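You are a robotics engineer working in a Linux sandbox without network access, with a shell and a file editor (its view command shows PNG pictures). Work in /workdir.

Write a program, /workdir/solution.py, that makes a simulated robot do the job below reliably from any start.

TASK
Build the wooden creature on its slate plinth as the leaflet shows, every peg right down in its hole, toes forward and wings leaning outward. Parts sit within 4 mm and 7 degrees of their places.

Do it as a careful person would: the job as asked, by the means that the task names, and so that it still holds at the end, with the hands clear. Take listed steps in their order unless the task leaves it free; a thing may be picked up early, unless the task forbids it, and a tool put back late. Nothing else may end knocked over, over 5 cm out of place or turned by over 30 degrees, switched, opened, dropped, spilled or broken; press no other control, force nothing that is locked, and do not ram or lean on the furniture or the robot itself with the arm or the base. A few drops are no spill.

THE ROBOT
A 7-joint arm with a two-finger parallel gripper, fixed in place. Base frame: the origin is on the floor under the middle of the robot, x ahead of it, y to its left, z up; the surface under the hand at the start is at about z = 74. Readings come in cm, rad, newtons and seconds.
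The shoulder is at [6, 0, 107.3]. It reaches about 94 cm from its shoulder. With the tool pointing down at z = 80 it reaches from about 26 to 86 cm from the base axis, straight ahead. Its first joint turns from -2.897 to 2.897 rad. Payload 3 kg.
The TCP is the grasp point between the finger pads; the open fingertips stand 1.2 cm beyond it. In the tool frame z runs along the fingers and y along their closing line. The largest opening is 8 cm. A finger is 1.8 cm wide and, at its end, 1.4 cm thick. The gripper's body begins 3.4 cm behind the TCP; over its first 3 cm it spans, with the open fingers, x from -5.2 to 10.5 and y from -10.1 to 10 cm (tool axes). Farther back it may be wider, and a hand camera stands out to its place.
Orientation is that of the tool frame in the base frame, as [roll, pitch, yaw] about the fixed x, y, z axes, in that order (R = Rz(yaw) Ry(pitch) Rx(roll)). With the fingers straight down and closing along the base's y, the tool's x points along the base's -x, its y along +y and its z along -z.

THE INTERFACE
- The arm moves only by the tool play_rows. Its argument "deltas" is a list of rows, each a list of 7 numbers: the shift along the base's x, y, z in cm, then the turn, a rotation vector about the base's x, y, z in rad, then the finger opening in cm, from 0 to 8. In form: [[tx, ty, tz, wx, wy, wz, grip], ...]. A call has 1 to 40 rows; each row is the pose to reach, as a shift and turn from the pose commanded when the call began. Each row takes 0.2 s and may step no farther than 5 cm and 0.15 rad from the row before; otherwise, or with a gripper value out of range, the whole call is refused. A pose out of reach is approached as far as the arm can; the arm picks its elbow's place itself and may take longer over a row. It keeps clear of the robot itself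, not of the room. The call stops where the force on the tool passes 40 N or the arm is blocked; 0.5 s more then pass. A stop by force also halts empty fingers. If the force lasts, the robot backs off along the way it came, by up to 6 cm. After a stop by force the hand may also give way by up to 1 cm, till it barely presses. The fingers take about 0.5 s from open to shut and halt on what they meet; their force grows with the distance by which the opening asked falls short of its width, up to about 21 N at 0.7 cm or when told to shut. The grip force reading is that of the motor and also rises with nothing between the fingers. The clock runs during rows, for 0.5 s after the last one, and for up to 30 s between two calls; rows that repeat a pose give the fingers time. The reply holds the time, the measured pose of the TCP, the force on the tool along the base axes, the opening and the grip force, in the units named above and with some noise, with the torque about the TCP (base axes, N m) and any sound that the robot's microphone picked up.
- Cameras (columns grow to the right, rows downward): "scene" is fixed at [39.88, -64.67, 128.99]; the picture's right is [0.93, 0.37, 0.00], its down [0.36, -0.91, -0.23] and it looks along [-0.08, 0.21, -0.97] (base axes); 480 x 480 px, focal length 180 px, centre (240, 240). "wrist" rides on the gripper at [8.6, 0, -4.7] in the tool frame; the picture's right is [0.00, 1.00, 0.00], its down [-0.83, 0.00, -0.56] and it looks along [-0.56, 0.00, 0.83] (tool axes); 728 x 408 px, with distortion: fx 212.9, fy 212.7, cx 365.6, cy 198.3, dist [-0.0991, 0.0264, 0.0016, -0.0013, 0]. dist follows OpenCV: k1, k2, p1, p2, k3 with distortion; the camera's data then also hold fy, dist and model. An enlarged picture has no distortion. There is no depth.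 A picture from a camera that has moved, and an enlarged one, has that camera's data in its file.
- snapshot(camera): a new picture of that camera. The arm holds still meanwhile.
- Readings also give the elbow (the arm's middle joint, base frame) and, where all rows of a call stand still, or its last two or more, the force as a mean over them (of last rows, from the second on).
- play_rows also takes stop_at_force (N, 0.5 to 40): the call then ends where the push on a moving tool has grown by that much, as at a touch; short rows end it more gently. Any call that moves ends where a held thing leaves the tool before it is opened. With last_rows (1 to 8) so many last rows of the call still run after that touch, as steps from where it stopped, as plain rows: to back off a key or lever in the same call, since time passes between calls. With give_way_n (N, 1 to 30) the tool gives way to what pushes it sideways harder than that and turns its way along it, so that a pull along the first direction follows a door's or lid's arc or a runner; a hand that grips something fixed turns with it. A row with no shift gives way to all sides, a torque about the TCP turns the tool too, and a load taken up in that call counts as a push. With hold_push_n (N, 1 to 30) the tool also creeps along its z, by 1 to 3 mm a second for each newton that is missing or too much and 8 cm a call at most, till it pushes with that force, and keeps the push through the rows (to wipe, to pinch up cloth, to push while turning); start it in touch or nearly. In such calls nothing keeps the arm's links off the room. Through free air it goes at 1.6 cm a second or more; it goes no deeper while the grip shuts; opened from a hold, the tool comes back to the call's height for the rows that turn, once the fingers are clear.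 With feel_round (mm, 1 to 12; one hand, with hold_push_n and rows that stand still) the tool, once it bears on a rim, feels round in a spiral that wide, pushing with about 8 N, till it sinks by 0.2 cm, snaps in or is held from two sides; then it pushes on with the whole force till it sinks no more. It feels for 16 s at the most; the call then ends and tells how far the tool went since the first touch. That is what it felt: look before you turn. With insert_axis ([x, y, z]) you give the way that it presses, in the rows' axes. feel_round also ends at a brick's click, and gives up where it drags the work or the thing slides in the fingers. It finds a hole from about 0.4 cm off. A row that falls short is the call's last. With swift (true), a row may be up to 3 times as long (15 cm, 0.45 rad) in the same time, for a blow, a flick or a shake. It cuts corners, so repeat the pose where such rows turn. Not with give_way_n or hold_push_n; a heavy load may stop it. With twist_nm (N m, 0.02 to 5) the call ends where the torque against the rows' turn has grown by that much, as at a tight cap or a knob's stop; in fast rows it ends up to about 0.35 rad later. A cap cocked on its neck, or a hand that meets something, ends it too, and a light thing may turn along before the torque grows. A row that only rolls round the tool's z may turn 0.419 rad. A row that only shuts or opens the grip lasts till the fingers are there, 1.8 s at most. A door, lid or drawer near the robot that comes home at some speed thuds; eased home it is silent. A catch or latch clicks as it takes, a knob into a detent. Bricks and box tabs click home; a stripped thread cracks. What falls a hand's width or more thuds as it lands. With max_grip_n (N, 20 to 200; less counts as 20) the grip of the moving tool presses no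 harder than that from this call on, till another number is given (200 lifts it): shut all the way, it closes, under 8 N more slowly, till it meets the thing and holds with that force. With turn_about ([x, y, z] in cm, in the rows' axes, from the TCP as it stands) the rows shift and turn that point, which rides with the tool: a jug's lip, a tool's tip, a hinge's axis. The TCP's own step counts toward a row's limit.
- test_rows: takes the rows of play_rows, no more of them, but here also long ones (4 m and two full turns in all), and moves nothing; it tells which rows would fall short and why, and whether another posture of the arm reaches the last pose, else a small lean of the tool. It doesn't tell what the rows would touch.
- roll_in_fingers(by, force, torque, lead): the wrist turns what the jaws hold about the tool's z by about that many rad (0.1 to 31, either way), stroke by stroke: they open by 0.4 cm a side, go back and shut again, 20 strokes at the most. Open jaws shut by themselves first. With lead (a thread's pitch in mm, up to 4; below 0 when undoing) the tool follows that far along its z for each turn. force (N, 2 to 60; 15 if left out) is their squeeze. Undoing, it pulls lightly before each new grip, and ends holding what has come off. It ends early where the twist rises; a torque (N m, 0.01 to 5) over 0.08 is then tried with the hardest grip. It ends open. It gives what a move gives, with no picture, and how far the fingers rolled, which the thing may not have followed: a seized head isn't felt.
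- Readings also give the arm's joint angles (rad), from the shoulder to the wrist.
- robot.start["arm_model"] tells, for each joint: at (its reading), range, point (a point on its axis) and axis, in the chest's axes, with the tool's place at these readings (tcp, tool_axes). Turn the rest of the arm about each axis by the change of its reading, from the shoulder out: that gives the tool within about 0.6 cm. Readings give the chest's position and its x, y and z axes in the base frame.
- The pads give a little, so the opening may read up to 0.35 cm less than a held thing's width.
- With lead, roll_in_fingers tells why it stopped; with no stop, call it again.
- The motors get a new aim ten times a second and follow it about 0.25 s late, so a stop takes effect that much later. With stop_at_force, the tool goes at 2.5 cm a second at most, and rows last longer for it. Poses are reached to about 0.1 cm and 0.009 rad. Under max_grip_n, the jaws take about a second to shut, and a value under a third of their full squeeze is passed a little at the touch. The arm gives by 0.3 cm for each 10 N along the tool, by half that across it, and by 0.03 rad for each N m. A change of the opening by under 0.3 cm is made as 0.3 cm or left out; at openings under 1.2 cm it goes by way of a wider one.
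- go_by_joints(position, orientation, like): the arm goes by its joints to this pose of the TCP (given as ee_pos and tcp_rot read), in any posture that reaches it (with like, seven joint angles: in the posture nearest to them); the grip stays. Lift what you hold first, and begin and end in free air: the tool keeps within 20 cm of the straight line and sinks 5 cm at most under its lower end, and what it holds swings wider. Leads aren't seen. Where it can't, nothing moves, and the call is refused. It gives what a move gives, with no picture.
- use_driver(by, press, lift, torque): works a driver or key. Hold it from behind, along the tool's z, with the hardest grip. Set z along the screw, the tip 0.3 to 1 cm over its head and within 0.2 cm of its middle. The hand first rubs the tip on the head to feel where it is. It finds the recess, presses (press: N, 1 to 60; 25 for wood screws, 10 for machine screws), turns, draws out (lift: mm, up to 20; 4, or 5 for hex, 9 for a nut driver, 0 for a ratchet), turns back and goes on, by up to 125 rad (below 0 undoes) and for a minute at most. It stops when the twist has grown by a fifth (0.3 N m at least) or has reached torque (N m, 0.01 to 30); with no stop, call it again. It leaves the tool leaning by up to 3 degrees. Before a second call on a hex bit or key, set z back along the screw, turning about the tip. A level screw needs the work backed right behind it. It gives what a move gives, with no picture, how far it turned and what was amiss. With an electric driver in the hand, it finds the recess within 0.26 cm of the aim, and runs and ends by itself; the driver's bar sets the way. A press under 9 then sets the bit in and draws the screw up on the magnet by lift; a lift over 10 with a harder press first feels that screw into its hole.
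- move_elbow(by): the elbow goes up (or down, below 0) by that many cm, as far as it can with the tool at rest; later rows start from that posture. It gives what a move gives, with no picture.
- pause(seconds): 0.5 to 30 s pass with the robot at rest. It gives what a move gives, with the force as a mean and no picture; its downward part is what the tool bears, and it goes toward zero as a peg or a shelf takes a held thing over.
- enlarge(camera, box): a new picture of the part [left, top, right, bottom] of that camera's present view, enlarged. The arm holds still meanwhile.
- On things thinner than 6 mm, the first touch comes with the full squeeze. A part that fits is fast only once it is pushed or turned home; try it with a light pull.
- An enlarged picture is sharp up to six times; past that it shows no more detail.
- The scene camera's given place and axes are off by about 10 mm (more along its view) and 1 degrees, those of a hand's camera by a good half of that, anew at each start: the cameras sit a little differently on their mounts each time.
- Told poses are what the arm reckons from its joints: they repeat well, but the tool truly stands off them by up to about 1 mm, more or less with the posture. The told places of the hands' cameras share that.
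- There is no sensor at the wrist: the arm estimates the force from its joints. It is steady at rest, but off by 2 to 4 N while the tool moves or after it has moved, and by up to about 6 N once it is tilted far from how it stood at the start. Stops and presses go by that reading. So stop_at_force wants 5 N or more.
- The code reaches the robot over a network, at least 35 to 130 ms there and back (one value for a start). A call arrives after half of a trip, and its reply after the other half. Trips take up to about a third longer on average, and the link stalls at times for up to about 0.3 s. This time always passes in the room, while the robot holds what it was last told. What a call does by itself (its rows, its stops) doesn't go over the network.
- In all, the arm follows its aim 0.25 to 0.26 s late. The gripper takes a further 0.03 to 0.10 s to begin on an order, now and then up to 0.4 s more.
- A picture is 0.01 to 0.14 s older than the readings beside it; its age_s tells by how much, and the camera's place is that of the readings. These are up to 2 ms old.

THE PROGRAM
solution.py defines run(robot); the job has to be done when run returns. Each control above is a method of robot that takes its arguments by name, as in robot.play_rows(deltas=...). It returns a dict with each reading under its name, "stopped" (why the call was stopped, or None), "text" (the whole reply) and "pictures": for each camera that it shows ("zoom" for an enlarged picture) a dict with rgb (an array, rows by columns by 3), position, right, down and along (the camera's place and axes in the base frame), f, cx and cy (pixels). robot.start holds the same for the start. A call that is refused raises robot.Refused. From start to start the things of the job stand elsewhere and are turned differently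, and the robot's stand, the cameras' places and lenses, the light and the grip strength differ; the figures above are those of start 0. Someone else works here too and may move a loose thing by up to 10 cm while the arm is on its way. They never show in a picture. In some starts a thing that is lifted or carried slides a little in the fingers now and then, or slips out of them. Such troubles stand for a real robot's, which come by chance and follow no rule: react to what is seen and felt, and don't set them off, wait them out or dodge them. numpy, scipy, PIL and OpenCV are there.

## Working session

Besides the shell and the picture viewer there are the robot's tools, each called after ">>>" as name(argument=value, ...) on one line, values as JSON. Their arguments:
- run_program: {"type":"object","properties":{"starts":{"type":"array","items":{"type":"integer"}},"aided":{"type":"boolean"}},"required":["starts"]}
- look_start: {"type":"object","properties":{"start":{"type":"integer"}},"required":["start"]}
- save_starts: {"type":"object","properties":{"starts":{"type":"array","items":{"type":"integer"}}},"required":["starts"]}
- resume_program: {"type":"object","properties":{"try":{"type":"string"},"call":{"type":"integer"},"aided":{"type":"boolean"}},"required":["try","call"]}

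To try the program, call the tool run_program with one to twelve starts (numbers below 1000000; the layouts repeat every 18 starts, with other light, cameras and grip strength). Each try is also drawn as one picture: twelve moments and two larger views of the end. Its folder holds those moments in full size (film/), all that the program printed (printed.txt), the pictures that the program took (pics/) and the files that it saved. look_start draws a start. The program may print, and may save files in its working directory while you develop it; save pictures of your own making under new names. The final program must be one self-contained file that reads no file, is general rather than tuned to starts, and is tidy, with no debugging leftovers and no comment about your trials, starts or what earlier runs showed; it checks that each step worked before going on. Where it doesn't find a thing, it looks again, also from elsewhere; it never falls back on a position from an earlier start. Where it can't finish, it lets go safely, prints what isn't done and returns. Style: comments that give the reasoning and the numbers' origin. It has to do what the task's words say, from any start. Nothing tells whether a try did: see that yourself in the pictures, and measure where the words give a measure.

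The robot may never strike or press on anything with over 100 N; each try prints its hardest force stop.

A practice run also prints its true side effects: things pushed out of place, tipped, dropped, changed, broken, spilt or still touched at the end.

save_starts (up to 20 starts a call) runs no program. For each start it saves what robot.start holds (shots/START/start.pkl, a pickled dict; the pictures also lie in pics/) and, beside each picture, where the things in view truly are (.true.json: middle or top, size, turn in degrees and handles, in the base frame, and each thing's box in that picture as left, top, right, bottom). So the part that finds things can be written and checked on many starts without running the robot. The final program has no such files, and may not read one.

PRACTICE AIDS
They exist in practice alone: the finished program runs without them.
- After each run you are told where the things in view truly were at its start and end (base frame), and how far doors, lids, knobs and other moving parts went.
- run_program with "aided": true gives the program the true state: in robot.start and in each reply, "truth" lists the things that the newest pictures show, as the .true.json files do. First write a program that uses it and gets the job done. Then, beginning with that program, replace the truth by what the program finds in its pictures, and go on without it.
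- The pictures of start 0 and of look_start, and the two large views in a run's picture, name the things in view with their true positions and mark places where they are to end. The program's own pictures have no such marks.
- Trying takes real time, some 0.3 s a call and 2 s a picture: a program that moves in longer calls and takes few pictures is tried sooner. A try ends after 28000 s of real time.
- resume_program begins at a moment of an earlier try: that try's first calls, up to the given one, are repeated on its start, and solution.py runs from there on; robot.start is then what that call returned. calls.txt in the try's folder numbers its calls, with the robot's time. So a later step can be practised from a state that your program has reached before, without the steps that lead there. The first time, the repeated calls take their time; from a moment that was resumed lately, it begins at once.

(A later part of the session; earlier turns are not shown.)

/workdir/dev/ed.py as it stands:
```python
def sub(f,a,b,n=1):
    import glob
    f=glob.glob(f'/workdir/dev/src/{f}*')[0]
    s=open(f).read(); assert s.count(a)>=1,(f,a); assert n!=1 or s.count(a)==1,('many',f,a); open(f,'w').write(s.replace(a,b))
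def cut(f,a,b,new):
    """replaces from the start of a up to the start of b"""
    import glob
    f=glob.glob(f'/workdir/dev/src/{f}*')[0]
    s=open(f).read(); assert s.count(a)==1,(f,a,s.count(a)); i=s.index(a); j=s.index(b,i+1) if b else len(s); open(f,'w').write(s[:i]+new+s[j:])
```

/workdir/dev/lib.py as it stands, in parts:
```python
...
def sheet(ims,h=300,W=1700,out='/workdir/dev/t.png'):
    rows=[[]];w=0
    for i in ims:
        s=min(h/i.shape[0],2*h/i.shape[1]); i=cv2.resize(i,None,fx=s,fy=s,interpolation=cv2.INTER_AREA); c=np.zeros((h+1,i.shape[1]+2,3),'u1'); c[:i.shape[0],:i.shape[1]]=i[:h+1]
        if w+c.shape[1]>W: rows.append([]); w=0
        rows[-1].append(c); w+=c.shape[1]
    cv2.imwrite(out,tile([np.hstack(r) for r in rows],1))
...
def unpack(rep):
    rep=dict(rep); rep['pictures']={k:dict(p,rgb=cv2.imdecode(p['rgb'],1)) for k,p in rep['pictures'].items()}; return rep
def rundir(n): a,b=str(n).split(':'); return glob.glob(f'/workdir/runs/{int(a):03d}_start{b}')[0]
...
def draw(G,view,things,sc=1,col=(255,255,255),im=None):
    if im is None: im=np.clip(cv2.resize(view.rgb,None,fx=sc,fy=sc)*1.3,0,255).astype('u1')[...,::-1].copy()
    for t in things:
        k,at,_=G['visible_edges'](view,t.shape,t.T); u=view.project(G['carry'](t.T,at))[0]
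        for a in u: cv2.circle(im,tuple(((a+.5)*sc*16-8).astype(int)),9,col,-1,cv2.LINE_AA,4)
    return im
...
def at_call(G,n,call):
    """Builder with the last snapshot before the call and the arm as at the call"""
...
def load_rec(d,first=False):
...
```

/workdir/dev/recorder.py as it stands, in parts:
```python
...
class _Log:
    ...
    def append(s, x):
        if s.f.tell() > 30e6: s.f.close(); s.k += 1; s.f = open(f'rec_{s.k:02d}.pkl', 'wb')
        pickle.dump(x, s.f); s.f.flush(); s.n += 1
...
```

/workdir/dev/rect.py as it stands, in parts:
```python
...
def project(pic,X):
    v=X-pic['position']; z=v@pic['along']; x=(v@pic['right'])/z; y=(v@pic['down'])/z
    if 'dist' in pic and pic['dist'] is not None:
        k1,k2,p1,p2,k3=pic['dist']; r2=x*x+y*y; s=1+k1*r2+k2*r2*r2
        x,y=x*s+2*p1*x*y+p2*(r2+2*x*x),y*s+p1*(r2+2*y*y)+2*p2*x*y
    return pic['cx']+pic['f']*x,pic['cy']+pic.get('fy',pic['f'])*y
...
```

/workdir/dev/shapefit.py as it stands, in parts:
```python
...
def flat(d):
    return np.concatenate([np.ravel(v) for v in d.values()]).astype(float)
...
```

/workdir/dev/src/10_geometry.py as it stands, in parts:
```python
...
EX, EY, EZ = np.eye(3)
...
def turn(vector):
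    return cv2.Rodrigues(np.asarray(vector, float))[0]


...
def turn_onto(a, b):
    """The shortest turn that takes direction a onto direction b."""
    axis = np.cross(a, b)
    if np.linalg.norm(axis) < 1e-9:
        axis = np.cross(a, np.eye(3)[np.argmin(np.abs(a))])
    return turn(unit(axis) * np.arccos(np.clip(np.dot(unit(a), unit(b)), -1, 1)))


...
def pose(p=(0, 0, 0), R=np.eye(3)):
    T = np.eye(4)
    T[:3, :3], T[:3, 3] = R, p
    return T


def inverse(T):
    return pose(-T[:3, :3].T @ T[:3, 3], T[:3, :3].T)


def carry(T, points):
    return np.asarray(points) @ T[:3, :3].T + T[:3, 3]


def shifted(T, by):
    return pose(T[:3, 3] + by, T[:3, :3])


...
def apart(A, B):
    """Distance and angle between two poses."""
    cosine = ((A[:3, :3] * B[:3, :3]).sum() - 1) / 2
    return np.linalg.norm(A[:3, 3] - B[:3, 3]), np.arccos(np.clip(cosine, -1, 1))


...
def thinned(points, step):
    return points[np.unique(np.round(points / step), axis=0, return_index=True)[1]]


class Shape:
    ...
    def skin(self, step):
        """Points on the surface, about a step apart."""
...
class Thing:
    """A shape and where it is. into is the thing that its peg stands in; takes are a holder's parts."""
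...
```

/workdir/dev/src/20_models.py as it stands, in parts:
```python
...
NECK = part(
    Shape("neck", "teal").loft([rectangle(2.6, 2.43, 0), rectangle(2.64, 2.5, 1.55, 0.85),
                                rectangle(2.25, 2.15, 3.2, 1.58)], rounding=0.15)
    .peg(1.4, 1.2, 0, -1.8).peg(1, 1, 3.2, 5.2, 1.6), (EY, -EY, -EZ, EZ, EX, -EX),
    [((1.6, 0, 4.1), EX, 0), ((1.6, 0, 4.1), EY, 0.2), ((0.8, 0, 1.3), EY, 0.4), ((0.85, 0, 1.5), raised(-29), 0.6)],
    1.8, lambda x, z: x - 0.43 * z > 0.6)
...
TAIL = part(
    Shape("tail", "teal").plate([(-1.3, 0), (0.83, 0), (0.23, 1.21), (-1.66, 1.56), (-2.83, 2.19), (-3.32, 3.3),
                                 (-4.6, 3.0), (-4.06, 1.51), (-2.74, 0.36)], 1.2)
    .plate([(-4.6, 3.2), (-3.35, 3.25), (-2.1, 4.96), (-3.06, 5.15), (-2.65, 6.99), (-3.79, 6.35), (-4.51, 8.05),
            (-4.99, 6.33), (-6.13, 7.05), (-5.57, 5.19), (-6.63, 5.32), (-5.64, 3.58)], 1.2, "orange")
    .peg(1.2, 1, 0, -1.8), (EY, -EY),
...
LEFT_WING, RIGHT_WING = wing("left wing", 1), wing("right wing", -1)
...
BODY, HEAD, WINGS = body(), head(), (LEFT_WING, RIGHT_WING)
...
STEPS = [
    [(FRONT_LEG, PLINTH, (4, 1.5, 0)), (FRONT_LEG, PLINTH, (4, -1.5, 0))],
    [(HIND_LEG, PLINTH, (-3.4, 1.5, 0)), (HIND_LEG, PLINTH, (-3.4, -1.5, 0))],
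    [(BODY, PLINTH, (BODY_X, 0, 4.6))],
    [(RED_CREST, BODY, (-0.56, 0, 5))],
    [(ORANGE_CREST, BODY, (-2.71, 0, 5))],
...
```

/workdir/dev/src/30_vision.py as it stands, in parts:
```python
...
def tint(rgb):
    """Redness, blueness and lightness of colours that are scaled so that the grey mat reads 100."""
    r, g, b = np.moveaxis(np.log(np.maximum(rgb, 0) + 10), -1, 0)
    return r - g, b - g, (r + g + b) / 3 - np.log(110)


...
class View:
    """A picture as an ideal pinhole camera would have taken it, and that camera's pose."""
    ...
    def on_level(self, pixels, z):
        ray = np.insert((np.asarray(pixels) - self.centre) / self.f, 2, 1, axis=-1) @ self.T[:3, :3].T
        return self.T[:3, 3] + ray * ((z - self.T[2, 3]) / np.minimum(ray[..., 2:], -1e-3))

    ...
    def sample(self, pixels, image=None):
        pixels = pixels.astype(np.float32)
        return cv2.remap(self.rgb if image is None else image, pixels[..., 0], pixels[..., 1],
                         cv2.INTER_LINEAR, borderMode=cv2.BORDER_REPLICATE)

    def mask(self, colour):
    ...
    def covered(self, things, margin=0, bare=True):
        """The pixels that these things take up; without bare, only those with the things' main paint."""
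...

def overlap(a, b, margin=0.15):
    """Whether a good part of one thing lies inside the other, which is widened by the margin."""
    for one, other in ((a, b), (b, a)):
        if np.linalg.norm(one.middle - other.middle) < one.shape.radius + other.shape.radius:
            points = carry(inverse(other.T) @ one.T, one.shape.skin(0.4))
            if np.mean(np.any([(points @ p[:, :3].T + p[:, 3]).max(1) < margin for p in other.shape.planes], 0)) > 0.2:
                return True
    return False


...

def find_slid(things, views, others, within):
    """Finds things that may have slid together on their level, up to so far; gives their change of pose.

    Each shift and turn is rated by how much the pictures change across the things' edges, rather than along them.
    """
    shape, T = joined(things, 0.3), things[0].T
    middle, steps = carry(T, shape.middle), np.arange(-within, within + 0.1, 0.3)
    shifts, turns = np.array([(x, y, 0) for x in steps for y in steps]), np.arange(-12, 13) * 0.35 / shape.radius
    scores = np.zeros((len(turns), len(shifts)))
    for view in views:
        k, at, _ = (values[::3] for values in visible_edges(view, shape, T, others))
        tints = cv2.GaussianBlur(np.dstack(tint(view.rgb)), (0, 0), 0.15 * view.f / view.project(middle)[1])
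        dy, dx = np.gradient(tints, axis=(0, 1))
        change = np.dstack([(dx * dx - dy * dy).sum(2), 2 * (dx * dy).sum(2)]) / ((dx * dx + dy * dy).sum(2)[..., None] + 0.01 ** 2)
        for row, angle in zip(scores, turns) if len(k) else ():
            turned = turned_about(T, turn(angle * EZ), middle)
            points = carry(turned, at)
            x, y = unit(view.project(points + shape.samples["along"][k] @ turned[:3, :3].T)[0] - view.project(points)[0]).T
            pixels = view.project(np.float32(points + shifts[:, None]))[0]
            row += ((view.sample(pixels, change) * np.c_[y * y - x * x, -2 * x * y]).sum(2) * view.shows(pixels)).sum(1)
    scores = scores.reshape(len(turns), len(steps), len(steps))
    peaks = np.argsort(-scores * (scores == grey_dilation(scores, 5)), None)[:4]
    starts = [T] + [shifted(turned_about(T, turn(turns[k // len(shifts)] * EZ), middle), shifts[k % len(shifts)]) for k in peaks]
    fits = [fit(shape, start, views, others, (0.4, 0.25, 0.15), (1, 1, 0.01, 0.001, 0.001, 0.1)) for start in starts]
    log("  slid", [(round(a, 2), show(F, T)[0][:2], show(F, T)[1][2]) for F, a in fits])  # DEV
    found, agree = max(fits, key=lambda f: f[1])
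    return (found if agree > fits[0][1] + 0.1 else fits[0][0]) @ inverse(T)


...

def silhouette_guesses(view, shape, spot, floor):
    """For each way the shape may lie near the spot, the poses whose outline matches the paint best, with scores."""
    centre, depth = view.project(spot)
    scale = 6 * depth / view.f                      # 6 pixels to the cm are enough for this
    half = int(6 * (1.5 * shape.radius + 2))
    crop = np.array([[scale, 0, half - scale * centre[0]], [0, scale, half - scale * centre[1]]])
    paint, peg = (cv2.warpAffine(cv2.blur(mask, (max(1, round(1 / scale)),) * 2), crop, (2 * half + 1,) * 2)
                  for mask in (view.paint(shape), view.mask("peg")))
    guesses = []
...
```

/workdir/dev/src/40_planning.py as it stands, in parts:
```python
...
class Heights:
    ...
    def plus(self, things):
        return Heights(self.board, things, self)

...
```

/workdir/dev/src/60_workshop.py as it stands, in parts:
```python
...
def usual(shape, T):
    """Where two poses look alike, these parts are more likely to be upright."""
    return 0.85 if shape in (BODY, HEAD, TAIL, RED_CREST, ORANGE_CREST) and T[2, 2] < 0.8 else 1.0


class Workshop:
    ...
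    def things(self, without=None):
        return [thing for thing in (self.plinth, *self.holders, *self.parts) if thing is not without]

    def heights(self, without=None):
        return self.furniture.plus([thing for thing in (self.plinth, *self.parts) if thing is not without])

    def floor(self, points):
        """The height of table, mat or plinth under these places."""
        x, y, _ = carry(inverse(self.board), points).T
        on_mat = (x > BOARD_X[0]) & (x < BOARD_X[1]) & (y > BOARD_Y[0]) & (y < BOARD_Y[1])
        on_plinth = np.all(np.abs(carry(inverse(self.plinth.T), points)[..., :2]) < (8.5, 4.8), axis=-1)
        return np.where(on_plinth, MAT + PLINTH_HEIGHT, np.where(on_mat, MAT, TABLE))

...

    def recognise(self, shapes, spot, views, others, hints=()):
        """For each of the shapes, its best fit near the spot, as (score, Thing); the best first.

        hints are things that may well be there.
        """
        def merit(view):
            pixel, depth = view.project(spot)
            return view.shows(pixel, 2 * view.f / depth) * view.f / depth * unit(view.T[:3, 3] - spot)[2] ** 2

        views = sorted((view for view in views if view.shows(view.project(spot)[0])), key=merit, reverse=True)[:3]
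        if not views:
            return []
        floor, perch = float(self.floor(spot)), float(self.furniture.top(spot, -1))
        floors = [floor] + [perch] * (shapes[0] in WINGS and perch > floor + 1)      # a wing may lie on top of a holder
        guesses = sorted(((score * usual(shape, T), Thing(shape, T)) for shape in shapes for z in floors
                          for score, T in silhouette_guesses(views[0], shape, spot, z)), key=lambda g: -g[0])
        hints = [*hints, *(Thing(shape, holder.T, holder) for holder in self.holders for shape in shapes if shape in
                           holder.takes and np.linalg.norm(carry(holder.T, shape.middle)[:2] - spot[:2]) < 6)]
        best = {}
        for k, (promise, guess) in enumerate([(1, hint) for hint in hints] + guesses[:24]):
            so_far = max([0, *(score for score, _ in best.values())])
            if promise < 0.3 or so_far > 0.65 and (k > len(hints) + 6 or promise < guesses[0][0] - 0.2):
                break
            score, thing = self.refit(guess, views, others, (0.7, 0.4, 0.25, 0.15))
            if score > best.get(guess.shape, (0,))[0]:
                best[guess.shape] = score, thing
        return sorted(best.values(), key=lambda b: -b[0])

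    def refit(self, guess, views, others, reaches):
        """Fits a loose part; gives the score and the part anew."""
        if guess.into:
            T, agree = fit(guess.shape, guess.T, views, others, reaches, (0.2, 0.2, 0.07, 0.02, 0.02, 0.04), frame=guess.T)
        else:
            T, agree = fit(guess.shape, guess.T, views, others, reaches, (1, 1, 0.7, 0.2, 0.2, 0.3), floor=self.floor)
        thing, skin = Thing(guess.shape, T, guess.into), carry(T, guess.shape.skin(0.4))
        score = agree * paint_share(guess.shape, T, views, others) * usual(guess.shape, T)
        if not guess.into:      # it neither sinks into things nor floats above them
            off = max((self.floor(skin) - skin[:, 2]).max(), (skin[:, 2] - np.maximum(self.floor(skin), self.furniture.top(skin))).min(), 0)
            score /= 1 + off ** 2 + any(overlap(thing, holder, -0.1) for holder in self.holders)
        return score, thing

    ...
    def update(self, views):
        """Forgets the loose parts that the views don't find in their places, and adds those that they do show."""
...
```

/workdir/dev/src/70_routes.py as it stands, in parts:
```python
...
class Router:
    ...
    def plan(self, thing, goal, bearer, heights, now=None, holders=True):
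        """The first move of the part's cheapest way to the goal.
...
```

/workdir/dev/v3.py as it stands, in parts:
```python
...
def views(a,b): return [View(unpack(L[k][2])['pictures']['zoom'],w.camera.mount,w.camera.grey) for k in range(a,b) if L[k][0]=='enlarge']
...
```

```bash
cd /workdir/dev; cp -r src src_bak_036; PYTHONPATH=. python - <<'E'
from ed import *
cut('30','def silhouette_guesses',None,'''def cut_out(view, images, spot, density, half):
    """The square of half cm to all sides of a spot, at so many pixels to the cm; also the scale and shift that lead there."""
    centre, depth = view.project(spot)
    scale, half = density * depth / view.f, int(density * half)
    crop = np.c_[scale * np.eye(2), half - scale * centre]
    return [cv2.warpAffine(cv2.blur(np.float32(image), (max(1, round(1 / scale)),) * 2), crop, (2 * half + 1,) * 2)
            for image in images], scale, crop[:, 2]


def silhouette(view, shape, T, scale):
    """A small drawing of the shape, with 1 for pegs, 2 for its main paint and 3 for cream, and where its corner lies."""
    outlines = [(outline * scale, colour) for outline, colour in view.outlines(shape, T)]
    corners = np.vstack([outline for outline, _ in outlines])
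    corner, size = corners.min(0) - 4, np.ceil(np.ptp(corners, axis=0)).astype(int) + 9
    image = np.zeros(size[::-1], np.uint8)
    for outline, colour in outlines:
        cv2.fillConvexPoly(image, np.round(16 * (outline - corner)).astype(np.int32), {"peg": 1, "pale": 3}.get(colour, 2), shift=4)
    return image, corner


def lying_guesses(view, shape, spot, floor):
    """For each way the shape may lie near the spot, the poses whose outline matches the paint best, with scores."""
    (paint, peg), scale, shift = cut_out(view, (view.paint(shape), view.mask("peg")), spot, 6, 1.5 * shape.radius + 2)
    guesses = []
    for down in shape.rests:
        lying = turn_onto(down, -EZ)
        best = []
        for yaw in np.arange(24) * np.pi / 12:
            R = turn(yaw * EZ) @ lying
            T = pose(spot - R @ shape.middle, R)
            T[2, 3] += floor - carry(T, shape.corners)[:, 2].min()
            image, corner = silhouette(view, shape, T, scale)
            inside, pegs = image == 2, image == 1
            if max(image.shape) >= len(paint) or inside.sum() < 20:
                continue
            ring = (cv2.dilate(image, np.ones((7, 7))) > 0) & ~inside
            score = cv2.matchTemplate(paint, np.float32(inside / inside.sum() - ring / ring.sum()), cv2.TM_CCORR)
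            if pegs.sum() > 10:
                score += 0.15 * (cv2.matchTemplate(peg, np.float32(pegs / pegs.sum()), cv2.TM_CCORR) - 0.7)
            _, top, _, place = cv2.minMaxLoc(score)
            middle = carry(T, shape.middle)
            moved = view.project(middle)[0] + (np.array(place) - shift - corner) / scale
            best.append((top, shifted(T, view.on_level(moved, middle[2]) - middle)))
        peaks = [g for g, before, after in zip(best, best[-1:] + best, best[1:] + best[:1])
                 if g[0] >= max(before[0], after[0])]
        guesses += sorted(peaks, key=lambda g: -g[0])[:3]
    return guesses


def tumbled_guesses(views, shape, spot, within, known):
    """For a part that may be caught at any attitude and height near the spot, the poses that suit all views best.

    It is to cover paint that the known things leave unexplained, and its outline is to run along edges.
    The scores are shares of the best one.
    """
    clues = []
    for view in views:
        paint, hidden = view.paint(shape), view.covered([*known, *view.blockers])
        explained = view.covered([thing for thing in known if thing.shape.colour == shape.colour], 2)
        clues.append(np.dstack([paint * ~explained - (1 - paint) * (1 - 0.6 * hidden), crossings(view, spot)]))
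    for count in (300, 2000):       # 2000 attitudes leave gaps of about 10 degrees; the first round only narrows the place down
        places = spot + np.mgrid[-8:9, -8:9, -8:9].reshape(3, -1).T * within / 8
        squares = [(view, view.project(places)[0] - view.project(spot)[0], *cut_out(view, [clue], spot, 4, 1.5 * (within + shape.radius)))
                   for view, clue in zip(views, clues)]
        guesses = []
        for R in Rotation.random(count, 0).as_matrix():
            scores = 0
            for view, moved, (square,), scale, shift in squares:
                image, corner = silhouette(view, shape, pose(spot - R @ shape.middle, R), scale)
                dy, dx = np.gradient(np.float32(image > 0))
                score = cv2.matchTemplate(square, np.dstack([image == 2, EDGE * (dx * dx - dy * dy), 2 * EDGE * dx * dy]), cv2.TM_CCORR)
                scores += view.sample((corner + shift + scale * moved)[None], score)[0]
            guesses.append((scores.max(), pose(places[scores.argmax()] - R @ shape.middle, R)))
        guesses.sort(key=lambda guess: -guess[0])
        spot, within = carry(guesses[0][1], shape.middle), 2.5
    return [(score / max(guesses[0][0], 1), T) for score, T in guesses[:24]]
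EDGE = 2  # DEV


''')
sub('30','''def find_slid(things, views, others, within):
    """Finds''','''def crossings(view, point):
    """For each pixel, the way in which the colour changes, at twice its angle; of length 1 on a clear edge."""
    tints = cv2.GaussianBlur(np.dstack(tint(view.rgb)), (0, 0), 0.15 * view.f / view.project(point)[1])
    dy, dx = np.gradient(tints, axis=(0, 1))
    return np.dstack([(dx * dx - dy * dy).sum(2), 2 * (dx * dy).sum(2)]) / ((dx * dx + dy * dy).sum(2)[..., None] + 0.01 ** 2)


def find_slid(things, views, others, within):
    """Finds''')
cut('30','        tints = cv2.GaussianBlur(np.dstack(tint(view.rgb)), (0, 0), 0.15 * view.f / view.project(middle)[1])','        for row, angle in','        change = crossings(view, middle)\n')
sub('60','def recognise(self, shapes, spot, views, others, hints=()):','def recognise(self, shapes, spot, views, others, hints=(), within=0):')
sub('60','''hints are things that may well be there.
''','''hints are things that may well be there. With within, it may be so far from the spot, and need not lie flat.
''')
cut('60','        guesses = sorted(((score * usual(shape, T)','        hints = [*hints','''        if within:
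            guesses = [(score, Thing(shape, T)) for shape in shapes for score, T in tumbled_guesses(views, shape, spot, within, others)]
        else:
            guesses = [(score * usual(shape, T), Thing(shape, T)) for shape in shapes for z in floors
                       for score, T in lying_guesses(views[0], shape, spot, z)]
        guesses.sort(key=lambda guess: -guess[0])
''')
cut('30','def overlap(a, b','# -----','''def outside(a, b):
    """For points all over one thing, about how far they lie outside the other."""
    if np.linalg.norm(a.middle - b.middle) > a.shape.radius + b.shape.radius:
        return np.array([np.inf])
    points = carry(inverse(b.T) @ a.T, a.shape.skin(0.4))
    return np.min([(points @ planes[:, :3].T + planes[:, 3]).max(1) for planes in b.shape.planes], 0)


def overlap(a, b, margin=0.15):
    """Whether a good part of one thing lies inside the other, which is widened by the margin."""
    return max(np.mean(outside(a, b) < margin), np.mean(outside(b, a) < margin)) > 0.2


''')
sub('60','''            off = max((self.floor(skin) - skin[:, 2]).max(), (skin[:, 2] - np.maximum(self.floor(skin), self.furniture.top(skin))).min(), 0)
''','''            gap = min([(skin[:, 2] - self.furniture.top(skin)).min(), *(outside(thing, other).min() for other in others)])
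            off = max((self.floor(skin) - skin[:, 2]).max(), gap, 0)
''')
E
cat > v12.py <<'E'
from top import *
import time
ims=[]
for n,st,call,sl,spot,within in (('35:52','33:52',834,slice(0,3),None,4),('36:53','33:53',1037,slice(0,3),(58.5,7,84),8),('36:53','33:53',1037,slice(3,6),(58.5,7,84),8)):
    b=at_call(G,st,call); w=b.shop
    L=load_rec(rundir(n)); V=[View(unpack(r)['pictures']['zoom'],w.camera.mount,w.camera.grey) for m,kw,r in L if m=='enlarge'][sl]
    t=next(t for t in w.parts if t.shape is RIGHT_WING); others=w.things(without=t); spot=t.middle if spot is None else np.array(spot,float)
    for e in (0,2,5):
        tumbled_guesses.__globals__['EDGE']=e
        t0=time.time(); g=tumbled_guesses(V,RIGHT_WING,spot,within,others); t1=time.time()
        f=[w.refit(Thing(RIGHT_WING,T),V,others,(.7,.4,.25,.15)) for s,T in g[:12]]
        print(n,e,round(t1-t0,1),round(time.time()-t1,1),np.round([s for s,T in g[:12]],2),np.round([s for s,_ in f],2))
    s,x=max(f,key=lambda f:f[0]); print(x.middle)
    ims+=[draw(G,v,[x]) for v in V]
sheet(ims,h=300)
E
OMP_NUM_THREADS=1 python v12.py
```

```text
35:52 0 13.0 0.5 [1.   0.99 0.84 0.82 0.8  0.78 0.75 0.73 0.7  0.7  0.69 0.69] [0.78 0.23 0.36 0.3  0.22 0.25 0.26 0.18 0.23 0.78 0.2  0.19]
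35:52 2 13.0 0.5 [1.   0.83 0.83 0.83 0.77 0.73 0.68 0.67 0.67 0.64 0.63 0.62] [0.78 0.22 0.36 0.8  0.21 0.22 0.15 0.78 0.19 0.22 0.17 0.39]
35:52 5 13.0 0.5 [1.   0.83 0.81 0.76 0.76 0.7  0.68 0.68 0.66 0.66 0.63 0.62] [0.78 0.36 0.29 0.22 0.21 0.78 0.22 0.19 0.15 0.17 0.35 0.22]
[ 75.552 -27.078  75.696]
36:53 0 14.1 0.8 [1.   0.99 0.98 0.91 0.91 0.89 0.87 0.84 0.84 0.84 0.83 0.83] [0.97 0.97 0.96 0.97 0.94 0.81 0.97 0.24 0.63 0.23 0.18 0.18]
36:53 2 14.2 0.7 [1.   0.98 0.97 0.91 0.85 0.85 0.83 0.83 0.79 0.78 0.78 0.77] [0.97 0.97 0.97 0.97 0.96 0.96 0.31 0.58 0.27 0.97 0.25 0.29]
36:53 5 13.8 0.8 [1.   0.99 0.99 0.9  0.89 0.88 0.84 0.82 0.82 0.8  0.8  0.79] [0.97 0.97 0.97 0.97 0.62 0.97 0.33 0.27 0.96 0.22 0.18 0.22]
[57.383  5.488 90.087]
36:53 0 13.8 0.7 [1.   0.99 0.98 0.95 0.95 0.92 0.87 0.87 0.87 0.86 0.86 0.85] [0.98 0.98 0.98 0.98 0.98 0.98 0.98 0.2  0.19 0.21 0.98 0.24]
36:53 2 14.1 0.8 [1.   0.97 0.96 0.94 0.9  0.89 0.88 0.87 0.87 0.87 0.87 0.87] [0.98 0.98 0.98 0.98 0.98 0.18 0.98 0.31 0.29 0.18 0.98 0.98]
36:53 5 14.9 0.9 [1.   0.96 0.95 0.91 0.88 0.88 0.87 0.86 0.86 0.85 0.85 0.84] [0.98 0.98 0.98 0.98 0.29 0.31 0.98 0.98 0.2  0.98 0.41 0.18]
[57.351  5.506 90.082]
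```

View /workdir/dev/t.png

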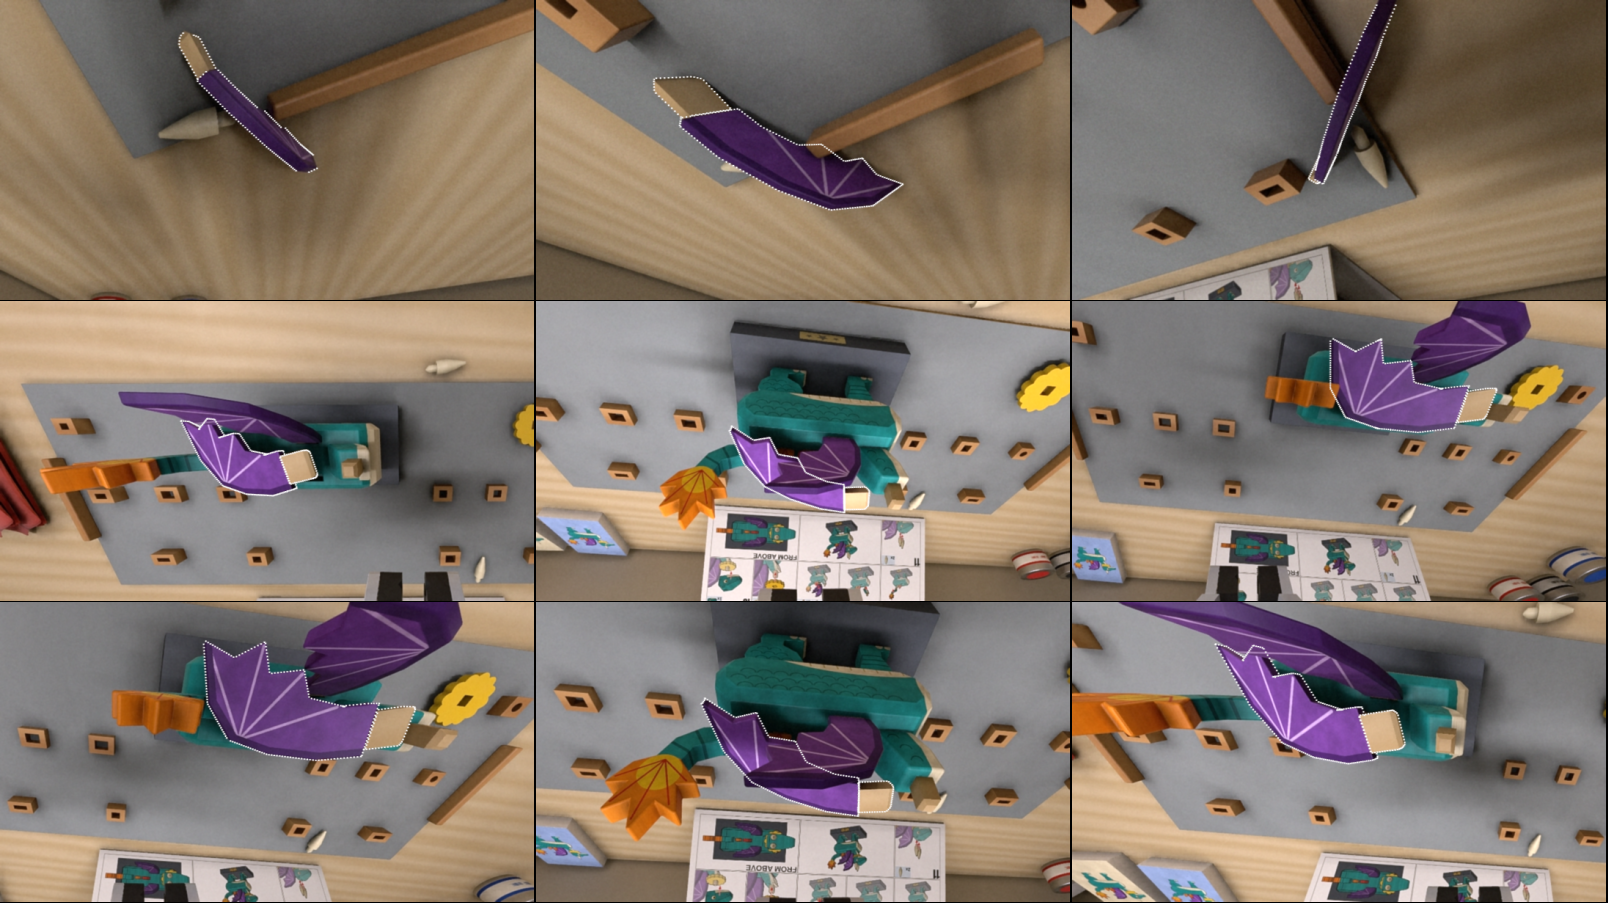

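```bash
cd /workdir/dev; cat > v13.py <<'E'
from top import *
import time
ims=[]
b=at_call(G,'33:53',1037); w=b.shop
L=load_rec(rundir('36:53')); V=[View(unpack(r)['pictures']['zoom'],w.camera.mount,w.camera.grey) for m,kw,r in L if m=='enlarge'][:3]
t=next(t for t in w.parts if t.shape is RIGHT_WING); spot=np.array((58.5,7,84.))
t.T=w.recognise([RIGHT_WING],spot,V,w.things(without=t),within=8)[0][1].T
shape,goal,bearer=b.goal(STEPS[7][1]); print(b.router.plan(t,goal,bearer,w.heights(without=t)).dev)
for sh in (NECK,TAIL,BODY,HEAD):
    t=next(t for t in w.parts if t.shape is sh); others=w.things(without=t)
    for e in (0,3,8):
        tumbled_guesses.__globals__['EDGE']=e
        t0=time.time(); g=tumbled_guesses(V,sh,spot,8,others); t1=time.time()
        f=[w.refit(Thing(sh,T),V,others,(.7,.4,.25,.15)) for s,T in g]
        s,x=max(f,key=lambda f:f[0])
        print(sh.name,e,round(t1-t0,1),np.round([s for s,_ in f],2),np.round(apart(x.T,t.T),2))
E
OMP_NUM_THREADS=1 python v13.py
```

```text
14.1 p-1 w1.9 g1.5 t11/10 c0.4/0.1 table
neck 0 10.3 [0.14 0.19 0.17 0.2  0.28 0.22 0.3  0.28 0.26 0.27 0.27 0.14 0.36 0.24 0.13 0.16 0.17 0.13 0.3  0.3  0.31 0.16 0.22 0.22] [3.66 2.03]
neck 3 10.3 [0.   0.   0.   0.   0.   0.   0.08 0.   0.   0.   0.55 0.   0.   0.   0.01 0.88 0.35 0.15 0.   0.53 0.44 0.   0.01 0.  ] [10.52  2.81]
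neck 8 10.1 [0.   0.   0.   0.   0.   0.04 0.   0.   0.15 0.   0.27 0.55 0.02 0.01 0.01 0.   0.   0.   0.62 0.88 0.56 0.28 0.   0.08] [10.52  2.81]
tail 0 14.1 [0.41 0.33 0.81 0.8  0.39 0.09 0.19 0.09 0.31 0.81 0.04 0.06 0.1  0.07 0.34 0.05 0.34 0.05 0.1  0.21 0.08 0.06 0.09 0.09] [0.1 0. ]
tail 3 13.6 [0.41 0.81 0.33 0.39 0.09 0.28 0.8  0.06 0.33 0.81 0.31 0.07 0.07 0.07 0.21 0.07 0.37 0.04 0.1  0.29 0.05 0.08 0.19 0.08] [0.1 0. ]
tail 8 14.4 [0.81 0.42 0.1  0.33 0.2  0.39 0.07 0.37 0.26 0.05 0.06 0.08 0.81 0.37 0.19 0.81 0.21 0.07 0.07 0.13 0.02 0.09 0.29 0.82] [0.08 0.  ]
body 0 14.6 [0.16 0.25 0.26 0.28 0.21 0.38 0.37 0.14 0.39 0.37 0.41 0.26 0.14 0.31 0.43 0.28 0.33 0.23 0.31 0.47 0.35 0.34 0.14 0.19] [4.99 3.14]
body 3 14.6 [0.46 0.37 0.51 0.24 0.34 0.44 0.31 0.52 0.55 0.21 0.18 0.51 0.29 0.43 0.49 0.58 0.5  0.41 0.29 0.52 0.25 0.31 0.5  0.28] [0.33 3.13]
body 8 14.4 [0.37 0.47 0.53 0.48 0.34 0.52 0.3  0.52 0.28 0.5  0.52 0.51 0.29 0.49 0.31 0.21 0.49 0.39 0.44 0.3  0.79 0.39 0.34 0.31] [0.01 0.02]
head 0 9.3 [0.82 0.77 0.08 0.   0.83 0.74 0.85 0.85 0.78 0.   0.74 0.   0.01 0.67 0.46 0.6  0.   0.02 0.85 0.76 0.85 0.06 0.83 0.  ] [36.36  1.91]
head 3 9.7 [0.62 0.75 0.82 0.85 0.85 0.34 0.   0.85 0.81 0.   0.85 0.   0.48 0.   0.   0.6  0.83 0.19 0.77 0.   0.7  0.38 0.69 0.28] [34.65  1.75]
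head 8 9.7 [0.83 0.84 0.09 0.7  0.81 0.85 0.   0.8  0.74 0.73 0.16 0.51 0.   0.86 0.   0.38 0.85 0.65 0.71 0.77 0.84 0.79 0.19 0.01] [34.93  0.61]
```

```bash
cd /workdir/dev; PYTHONPATH=. python - <<'E'
from ed import *
cut('30','def tumbled_guesses',None,'''def tumbled_guesses(views, shape, spot, within, known, heights):
    """For a part that may be caught at any attitude and height near the spot, the poses that suit all views best.

    It is to cover paint and edges that the known things leave unexplained, and to rest on something.
    The scores are shares of the best one.
    """
    clues, skin = [], thinned(shape.skin(0.4), shape.radius / 3) - shape.middle
    for view in views:
        paint, peg, hidden = view.paint(shape), view.mask("peg"), view.covered([*known, *view.blockers])
        explained = view.covered([thing for thing in known if thing.shape.colour == shape.colour], 2)
        edges = np.zeros(paint.shape, np.uint8)
        for thing in known:
            cv2.polylines(edges, [np.int32(outline.round()) for outline, _ in view.outlines(thing.shape, thing.T)], True, 1, 7)
        clues.append(np.dstack([paint * ~explained - (1 - paint) * (1 - 0.6 * hidden), PEG * (peg * (1 + hidden) - 1),
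                                EDGE * crossings(view, spot) * (1 - edges[..., None])]))
    for count in (300, 2000):       # 2000 attitudes leave gaps of about 10 degrees; the first round only narrows the place down
        places = spot + np.moveaxis(np.mgrid[-8:9, -8:9, -8:9], 0, -1).reshape(-1, 17, 3) * within / 8
        squares = [(view, view.project(places)[0] - view.project(spot)[0], *cut_out(view, [clue], spot, 4, 1.5 * (within + shape.radius)))
                   for view, clue in zip(views, clues)]
        guesses = []
        for R in Rotation.random(count, 0).as_matrix():
            scores, points = 0, skin @ R.T
            for view, moved, (square,), scale, shift in squares:
                image, corner = silhouette(view, shape, pose(spot - R @ shape.middle, R), scale)
                dy, dx = np.gradient(np.float32(image > 0))
                template = np.float32(np.dstack([image == 2, image % 2, dx * dx - dy * dy, 2 * dx * dy]))
                scores += view.sample(corner + shift + scale * moved, cv2.matchTemplate(square, template, cv2.TM_CCORR))
            gaps, loose = (places[..., 2:] + points[:, 2] - heights.top(places[:, :1] + points, layer)[:, None] for layer in (0, 3))
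            scores *= np.maximum(1 - 2 * np.mean(gaps < -0.7, 2), 0) * (loose.min(2) < 1)
            guesses.append((scores.max(), pose(places.reshape(-1, 3)[scores.argmax()] - R @ shape.middle, R)))
        guesses.sort(key=lambda guess: -guess[0])
        spot, within = carry(guesses[0][1], shape.middle), 2.5
    return [(score / max(guesses[0][0], 1), T) for score, T in guesses[:40]]
EDGE, PEG = 3, 1  # DEV


''')
sub('60',"""            guesses = [(score, Thing(shape, T)) for shape in shapes for score, T in tumbled_guesses(views, shape, spot, within, others)]
""","""            guesses = [(score, Thing(shape, T)) for shape in shapes
                       for score, T in tumbled_guesses(views, shape, spot, within, others, self.furniture.plus(others))]
""")
sub('60',"any(overlap(thing, holder, -0.1) for holder in self.holders)","any(overlap(thing, other, -0.1) for other in others)")
E
cat > v13.py <<'E'
from top import *
import time
ims=[]
b=at_call(G,'33:53',1037); w=b.shop
L=load_rec(rundir('36:53')); V=[View(unpack(r)['pictures']['zoom'],w.camera.mount,w.camera.grey) for m,kw,r in L if m=='enlarge'][:3]
t=next(t for t in w.parts if t.shape is RIGHT_WING); spot=np.array((58.5,7,84.))
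t.T=w.recognise([RIGHT_WING],spot,V,w.things(without=t),within=8)[0][1].T; print(t.middle)
for sh in (NECK,TAIL,HEAD):
    t=next(t for t in w.parts if t.shape is sh); others=w.things(without=t)
    for e,p in eval(sys.argv[1]):
        tumbled_guesses.__globals__.update(EDGE=e,PEG=p)
        t0=time.time(); g=tumbled_guesses(V,sh,spot,8,others,w.heights(without=t)); t1=time.time()
        f=[w.refit(Thing(sh,T),V,others,(.7,.4,.25,.15)) for s,T in g]
        s,x=max(f,key=lambda f:f[0])
        print(sh.name,e,p,round(t1-t0,1),''.join(str(int(s*10)) for s,_ in f),np.round(apart(x.T,t.T),2),x.middle)
E
export OMP_NUM_THREADS=1; python v13.py "((0,1),(3,1))" > /tmp/a & python v13.py "((8,1),(3,0))"; wait; cat /tmp/a
```

```text
[57.383  5.488 90.087]
neck 8 1 17.5 1222233122211111210222111010302111111112 [1.52 0.61] [58.198 12.095 89.552]
neck 3 0 18.1 3122112122122122412412132112111321211211 [0.61 3.09] [58.755 12.13  88.686]
tail 8 1 20.9 0412000810820210301810110101130200100081 [0.1 0. ] [58.532 -0.678 89.904]
tail 3 0 20.8 3103230380020110010802820020002100011300 [0.1 0. ] [58.527 -0.689 89.925]
head 8 1 19.5 0000000000000000000000000000000000000000 [35.77  1.23] [47.687 -3.958 77.224]
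head 3 0 19.1 0000000000000000000000000000000000000000 [35.77  1.23] [47.687 -3.958 77.224]
[57.383  5.488 90.087]
neck 0 1 17.8 0000000000000000000000000000000000000000 [14.17  0.57] [58.382 -2.361 93.605]
neck 3 1 17.7 0000000000000000000000000000000000000000 [14.17  0.57] [58.382 -2.361 93.605]
tail 0 1 20.9 1312381381012012030082020000002300021000 [0.1 0. ] [58.527 -0.689 89.925]
tail 3 1 21.0 1302181330028132020800020100221000100101 [0.1 0. ] [58.527 -0.689 89.925]
head 0 1 19.5 0000000000000000000000000000000000000000 [35.77  1.23] [47.687 -3.958 77.224]
head 3 1 19.2 0000000000000000000000000000000000000000 [35.77  1.23] [47.687 -3.958 77.224]
```

```bash
cd /workdir/dev; PYTHONPATH=. python - <<'E'
from ed import *
cut('30','def tumbled_guesses','    for count in (300','''def clues(view, shape, spot, known):
    """For each pixel, what speaks for the shape's paint there, for a peg, and for an outline; known things don't count."""
    paint, hidden = view.paint(shape), view.covered([*known, *view.blockers])
    same, warm, edges = np.zeros((3, *paint.shape), np.uint8)
    for thing in known:
        for outline, colour in view.outlines(thing.shape, thing.T):
            cv2.polylines(edges, [np.int32(outline.round())], True, 1, 7)
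            for image in [same] * (colour == shape.colour) + [warm] * (colour not in ("teal", "purple", "any")):
                cv2.fillConvexPoly(image, np.int32(outline.round()), 1)
    return np.dstack([paint * (1 - same) - (1 - paint) * (1 - 0.6 * hidden), PEG * (view.mask("peg") * (1 + hidden - warm) - 1),
                      EDGE * crossings(view, spot) * (1 - edges[..., None])])


def tumbled_guesses(views, shape, spot, within, known, heights):
    """For a part that may have come to rest at any attitude and height near the spot, the poses that suit all views best.

    The scores are shares of the best one.
    """
    images, skin = [clues(view, shape, spot, known) for view in views], thinned(shape.skin(0.4), shape.radius / 3) - shape.middle
''')
sub('30',"""*cut_out(view, [clue], spot, 4, 1.5 * (within + shape.radius)))
                   for view, clue in zip(views, clues)]""","""*cut_out(view, [image], spot, 4, 1.5 * (within + shape.radius)))
                   for view, image in zip(views, images)]""")
E
export OMP_NUM_THREADS=1; sed -i 's/(NECK,TAIL,HEAD)/(NECK,TAIL)/' v13.py; python v13.py "((0,1),(3,1))" > /tmp/a & python v13.py "((8,1),(8,.4))"; wait; cat /tmp/a
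```

```text
[57.383  5.488 90.087]
neck 8 1 16.3 0000000000000000000000000000000000000000 [18.59  3.06] [50.05   0.808 75.817]
neck 8 0.4 16.8 2132112200000000000000000000000000000000 [3.63 1.47] [58.566 12.085 90.544]
tail 8 1 19.9 0412000802801210301180110101301021000801 [0.1 0. ] [58.532 -0.678 89.904]
tail 8 0.4 19.3 4011283303002000210102882000010012111820 [0.08 0.  ] [58.522 -0.686 89.929]
[57.383  5.488 90.087]
neck 0 1 16.0 0000000000000000000000000000000000000000 [21.68  1.22] [48.407 -3.758 76.325]
neck 3 1 16.5 0000000000000000000000000000000000000000 [21.68  1.22] [48.407 -3.758 76.325]
tail 0 1 19.2 1321383081120120308002200000030020120000 [0.1 0. ] [58.527 -0.689 89.925]
tail 3 1 18.7 0321118330021832020800200100122001001800 [0.08 0.  ] [58.522 -0.686 89.929]
```

```bash
cd /workdir/dev; PYTHONPATH=. python - <<'E'
from ed import *
sub('30',"""    return np.dstack([paint * (1 - same) - (1 - paint) * (1 - 0.6 * hidden), PEG * (view.mask("peg") * (1 + hidden - warm) - 1),
""","""    peg, against = view.mask("peg"), 1 - HID * hidden       # where a known thing may be in front, the wrong colour says little
    return np.dstack([paint * (1 - SAME * same) - (1 - paint) * against, PEG * (peg * hidden * (1 - warm) - (1 - peg) * against),
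""")
sub('30',"EDGE, PEG = 3, 1  # DEV","EDGE, PEG, HID, SAME = 5, 1, 0.75, 0.9  # DEV")
E
export OMP_NUM_THREADS=1;  python v13.py "((0,1),(3,1))" > /tmp/a & python v13.py "((8,1),(8,.4))"; wait; cat /tmp/a
```

```text
[57.383  5.488 90.087]
neck 8 1 17.8 8122122332323111323323114221331213323241 [0.03 0.01] [58.467 11.945 88.521]
neck 8 0.4 17.5 1221122232128112131822222212133312202281 [0.03 0.01] [58.473 11.948 88.521]
tail 8 1 20.7 0421000280083001802111112002010181311020 [0.1 0. ] [58.532 -0.678 89.904]
tail 8 0.4 21.8 4021000002838010810200111100030120000101 [0.1 0. ] [58.532 -0.678 89.904]
[57.383  5.488 90.087]
neck 0 1 17.6 1100000121110201010212012111100011120101 [5.02 2.67] [56.213  8.741 87.489]
neck 3 1 17.5 8330000000011000101000001002100000000000 [0.03 0.01] [58.467 11.945 88.521]
tail 0 1 20.5 3131210323882810000121202200120000811300 [0.09 0.  ] [58.526 -0.689 89.928]
tail 3 1 21.6 3012318013320818220210200000028311103100 [0.08 0.  ] [58.522 -0.686 89.929]
```

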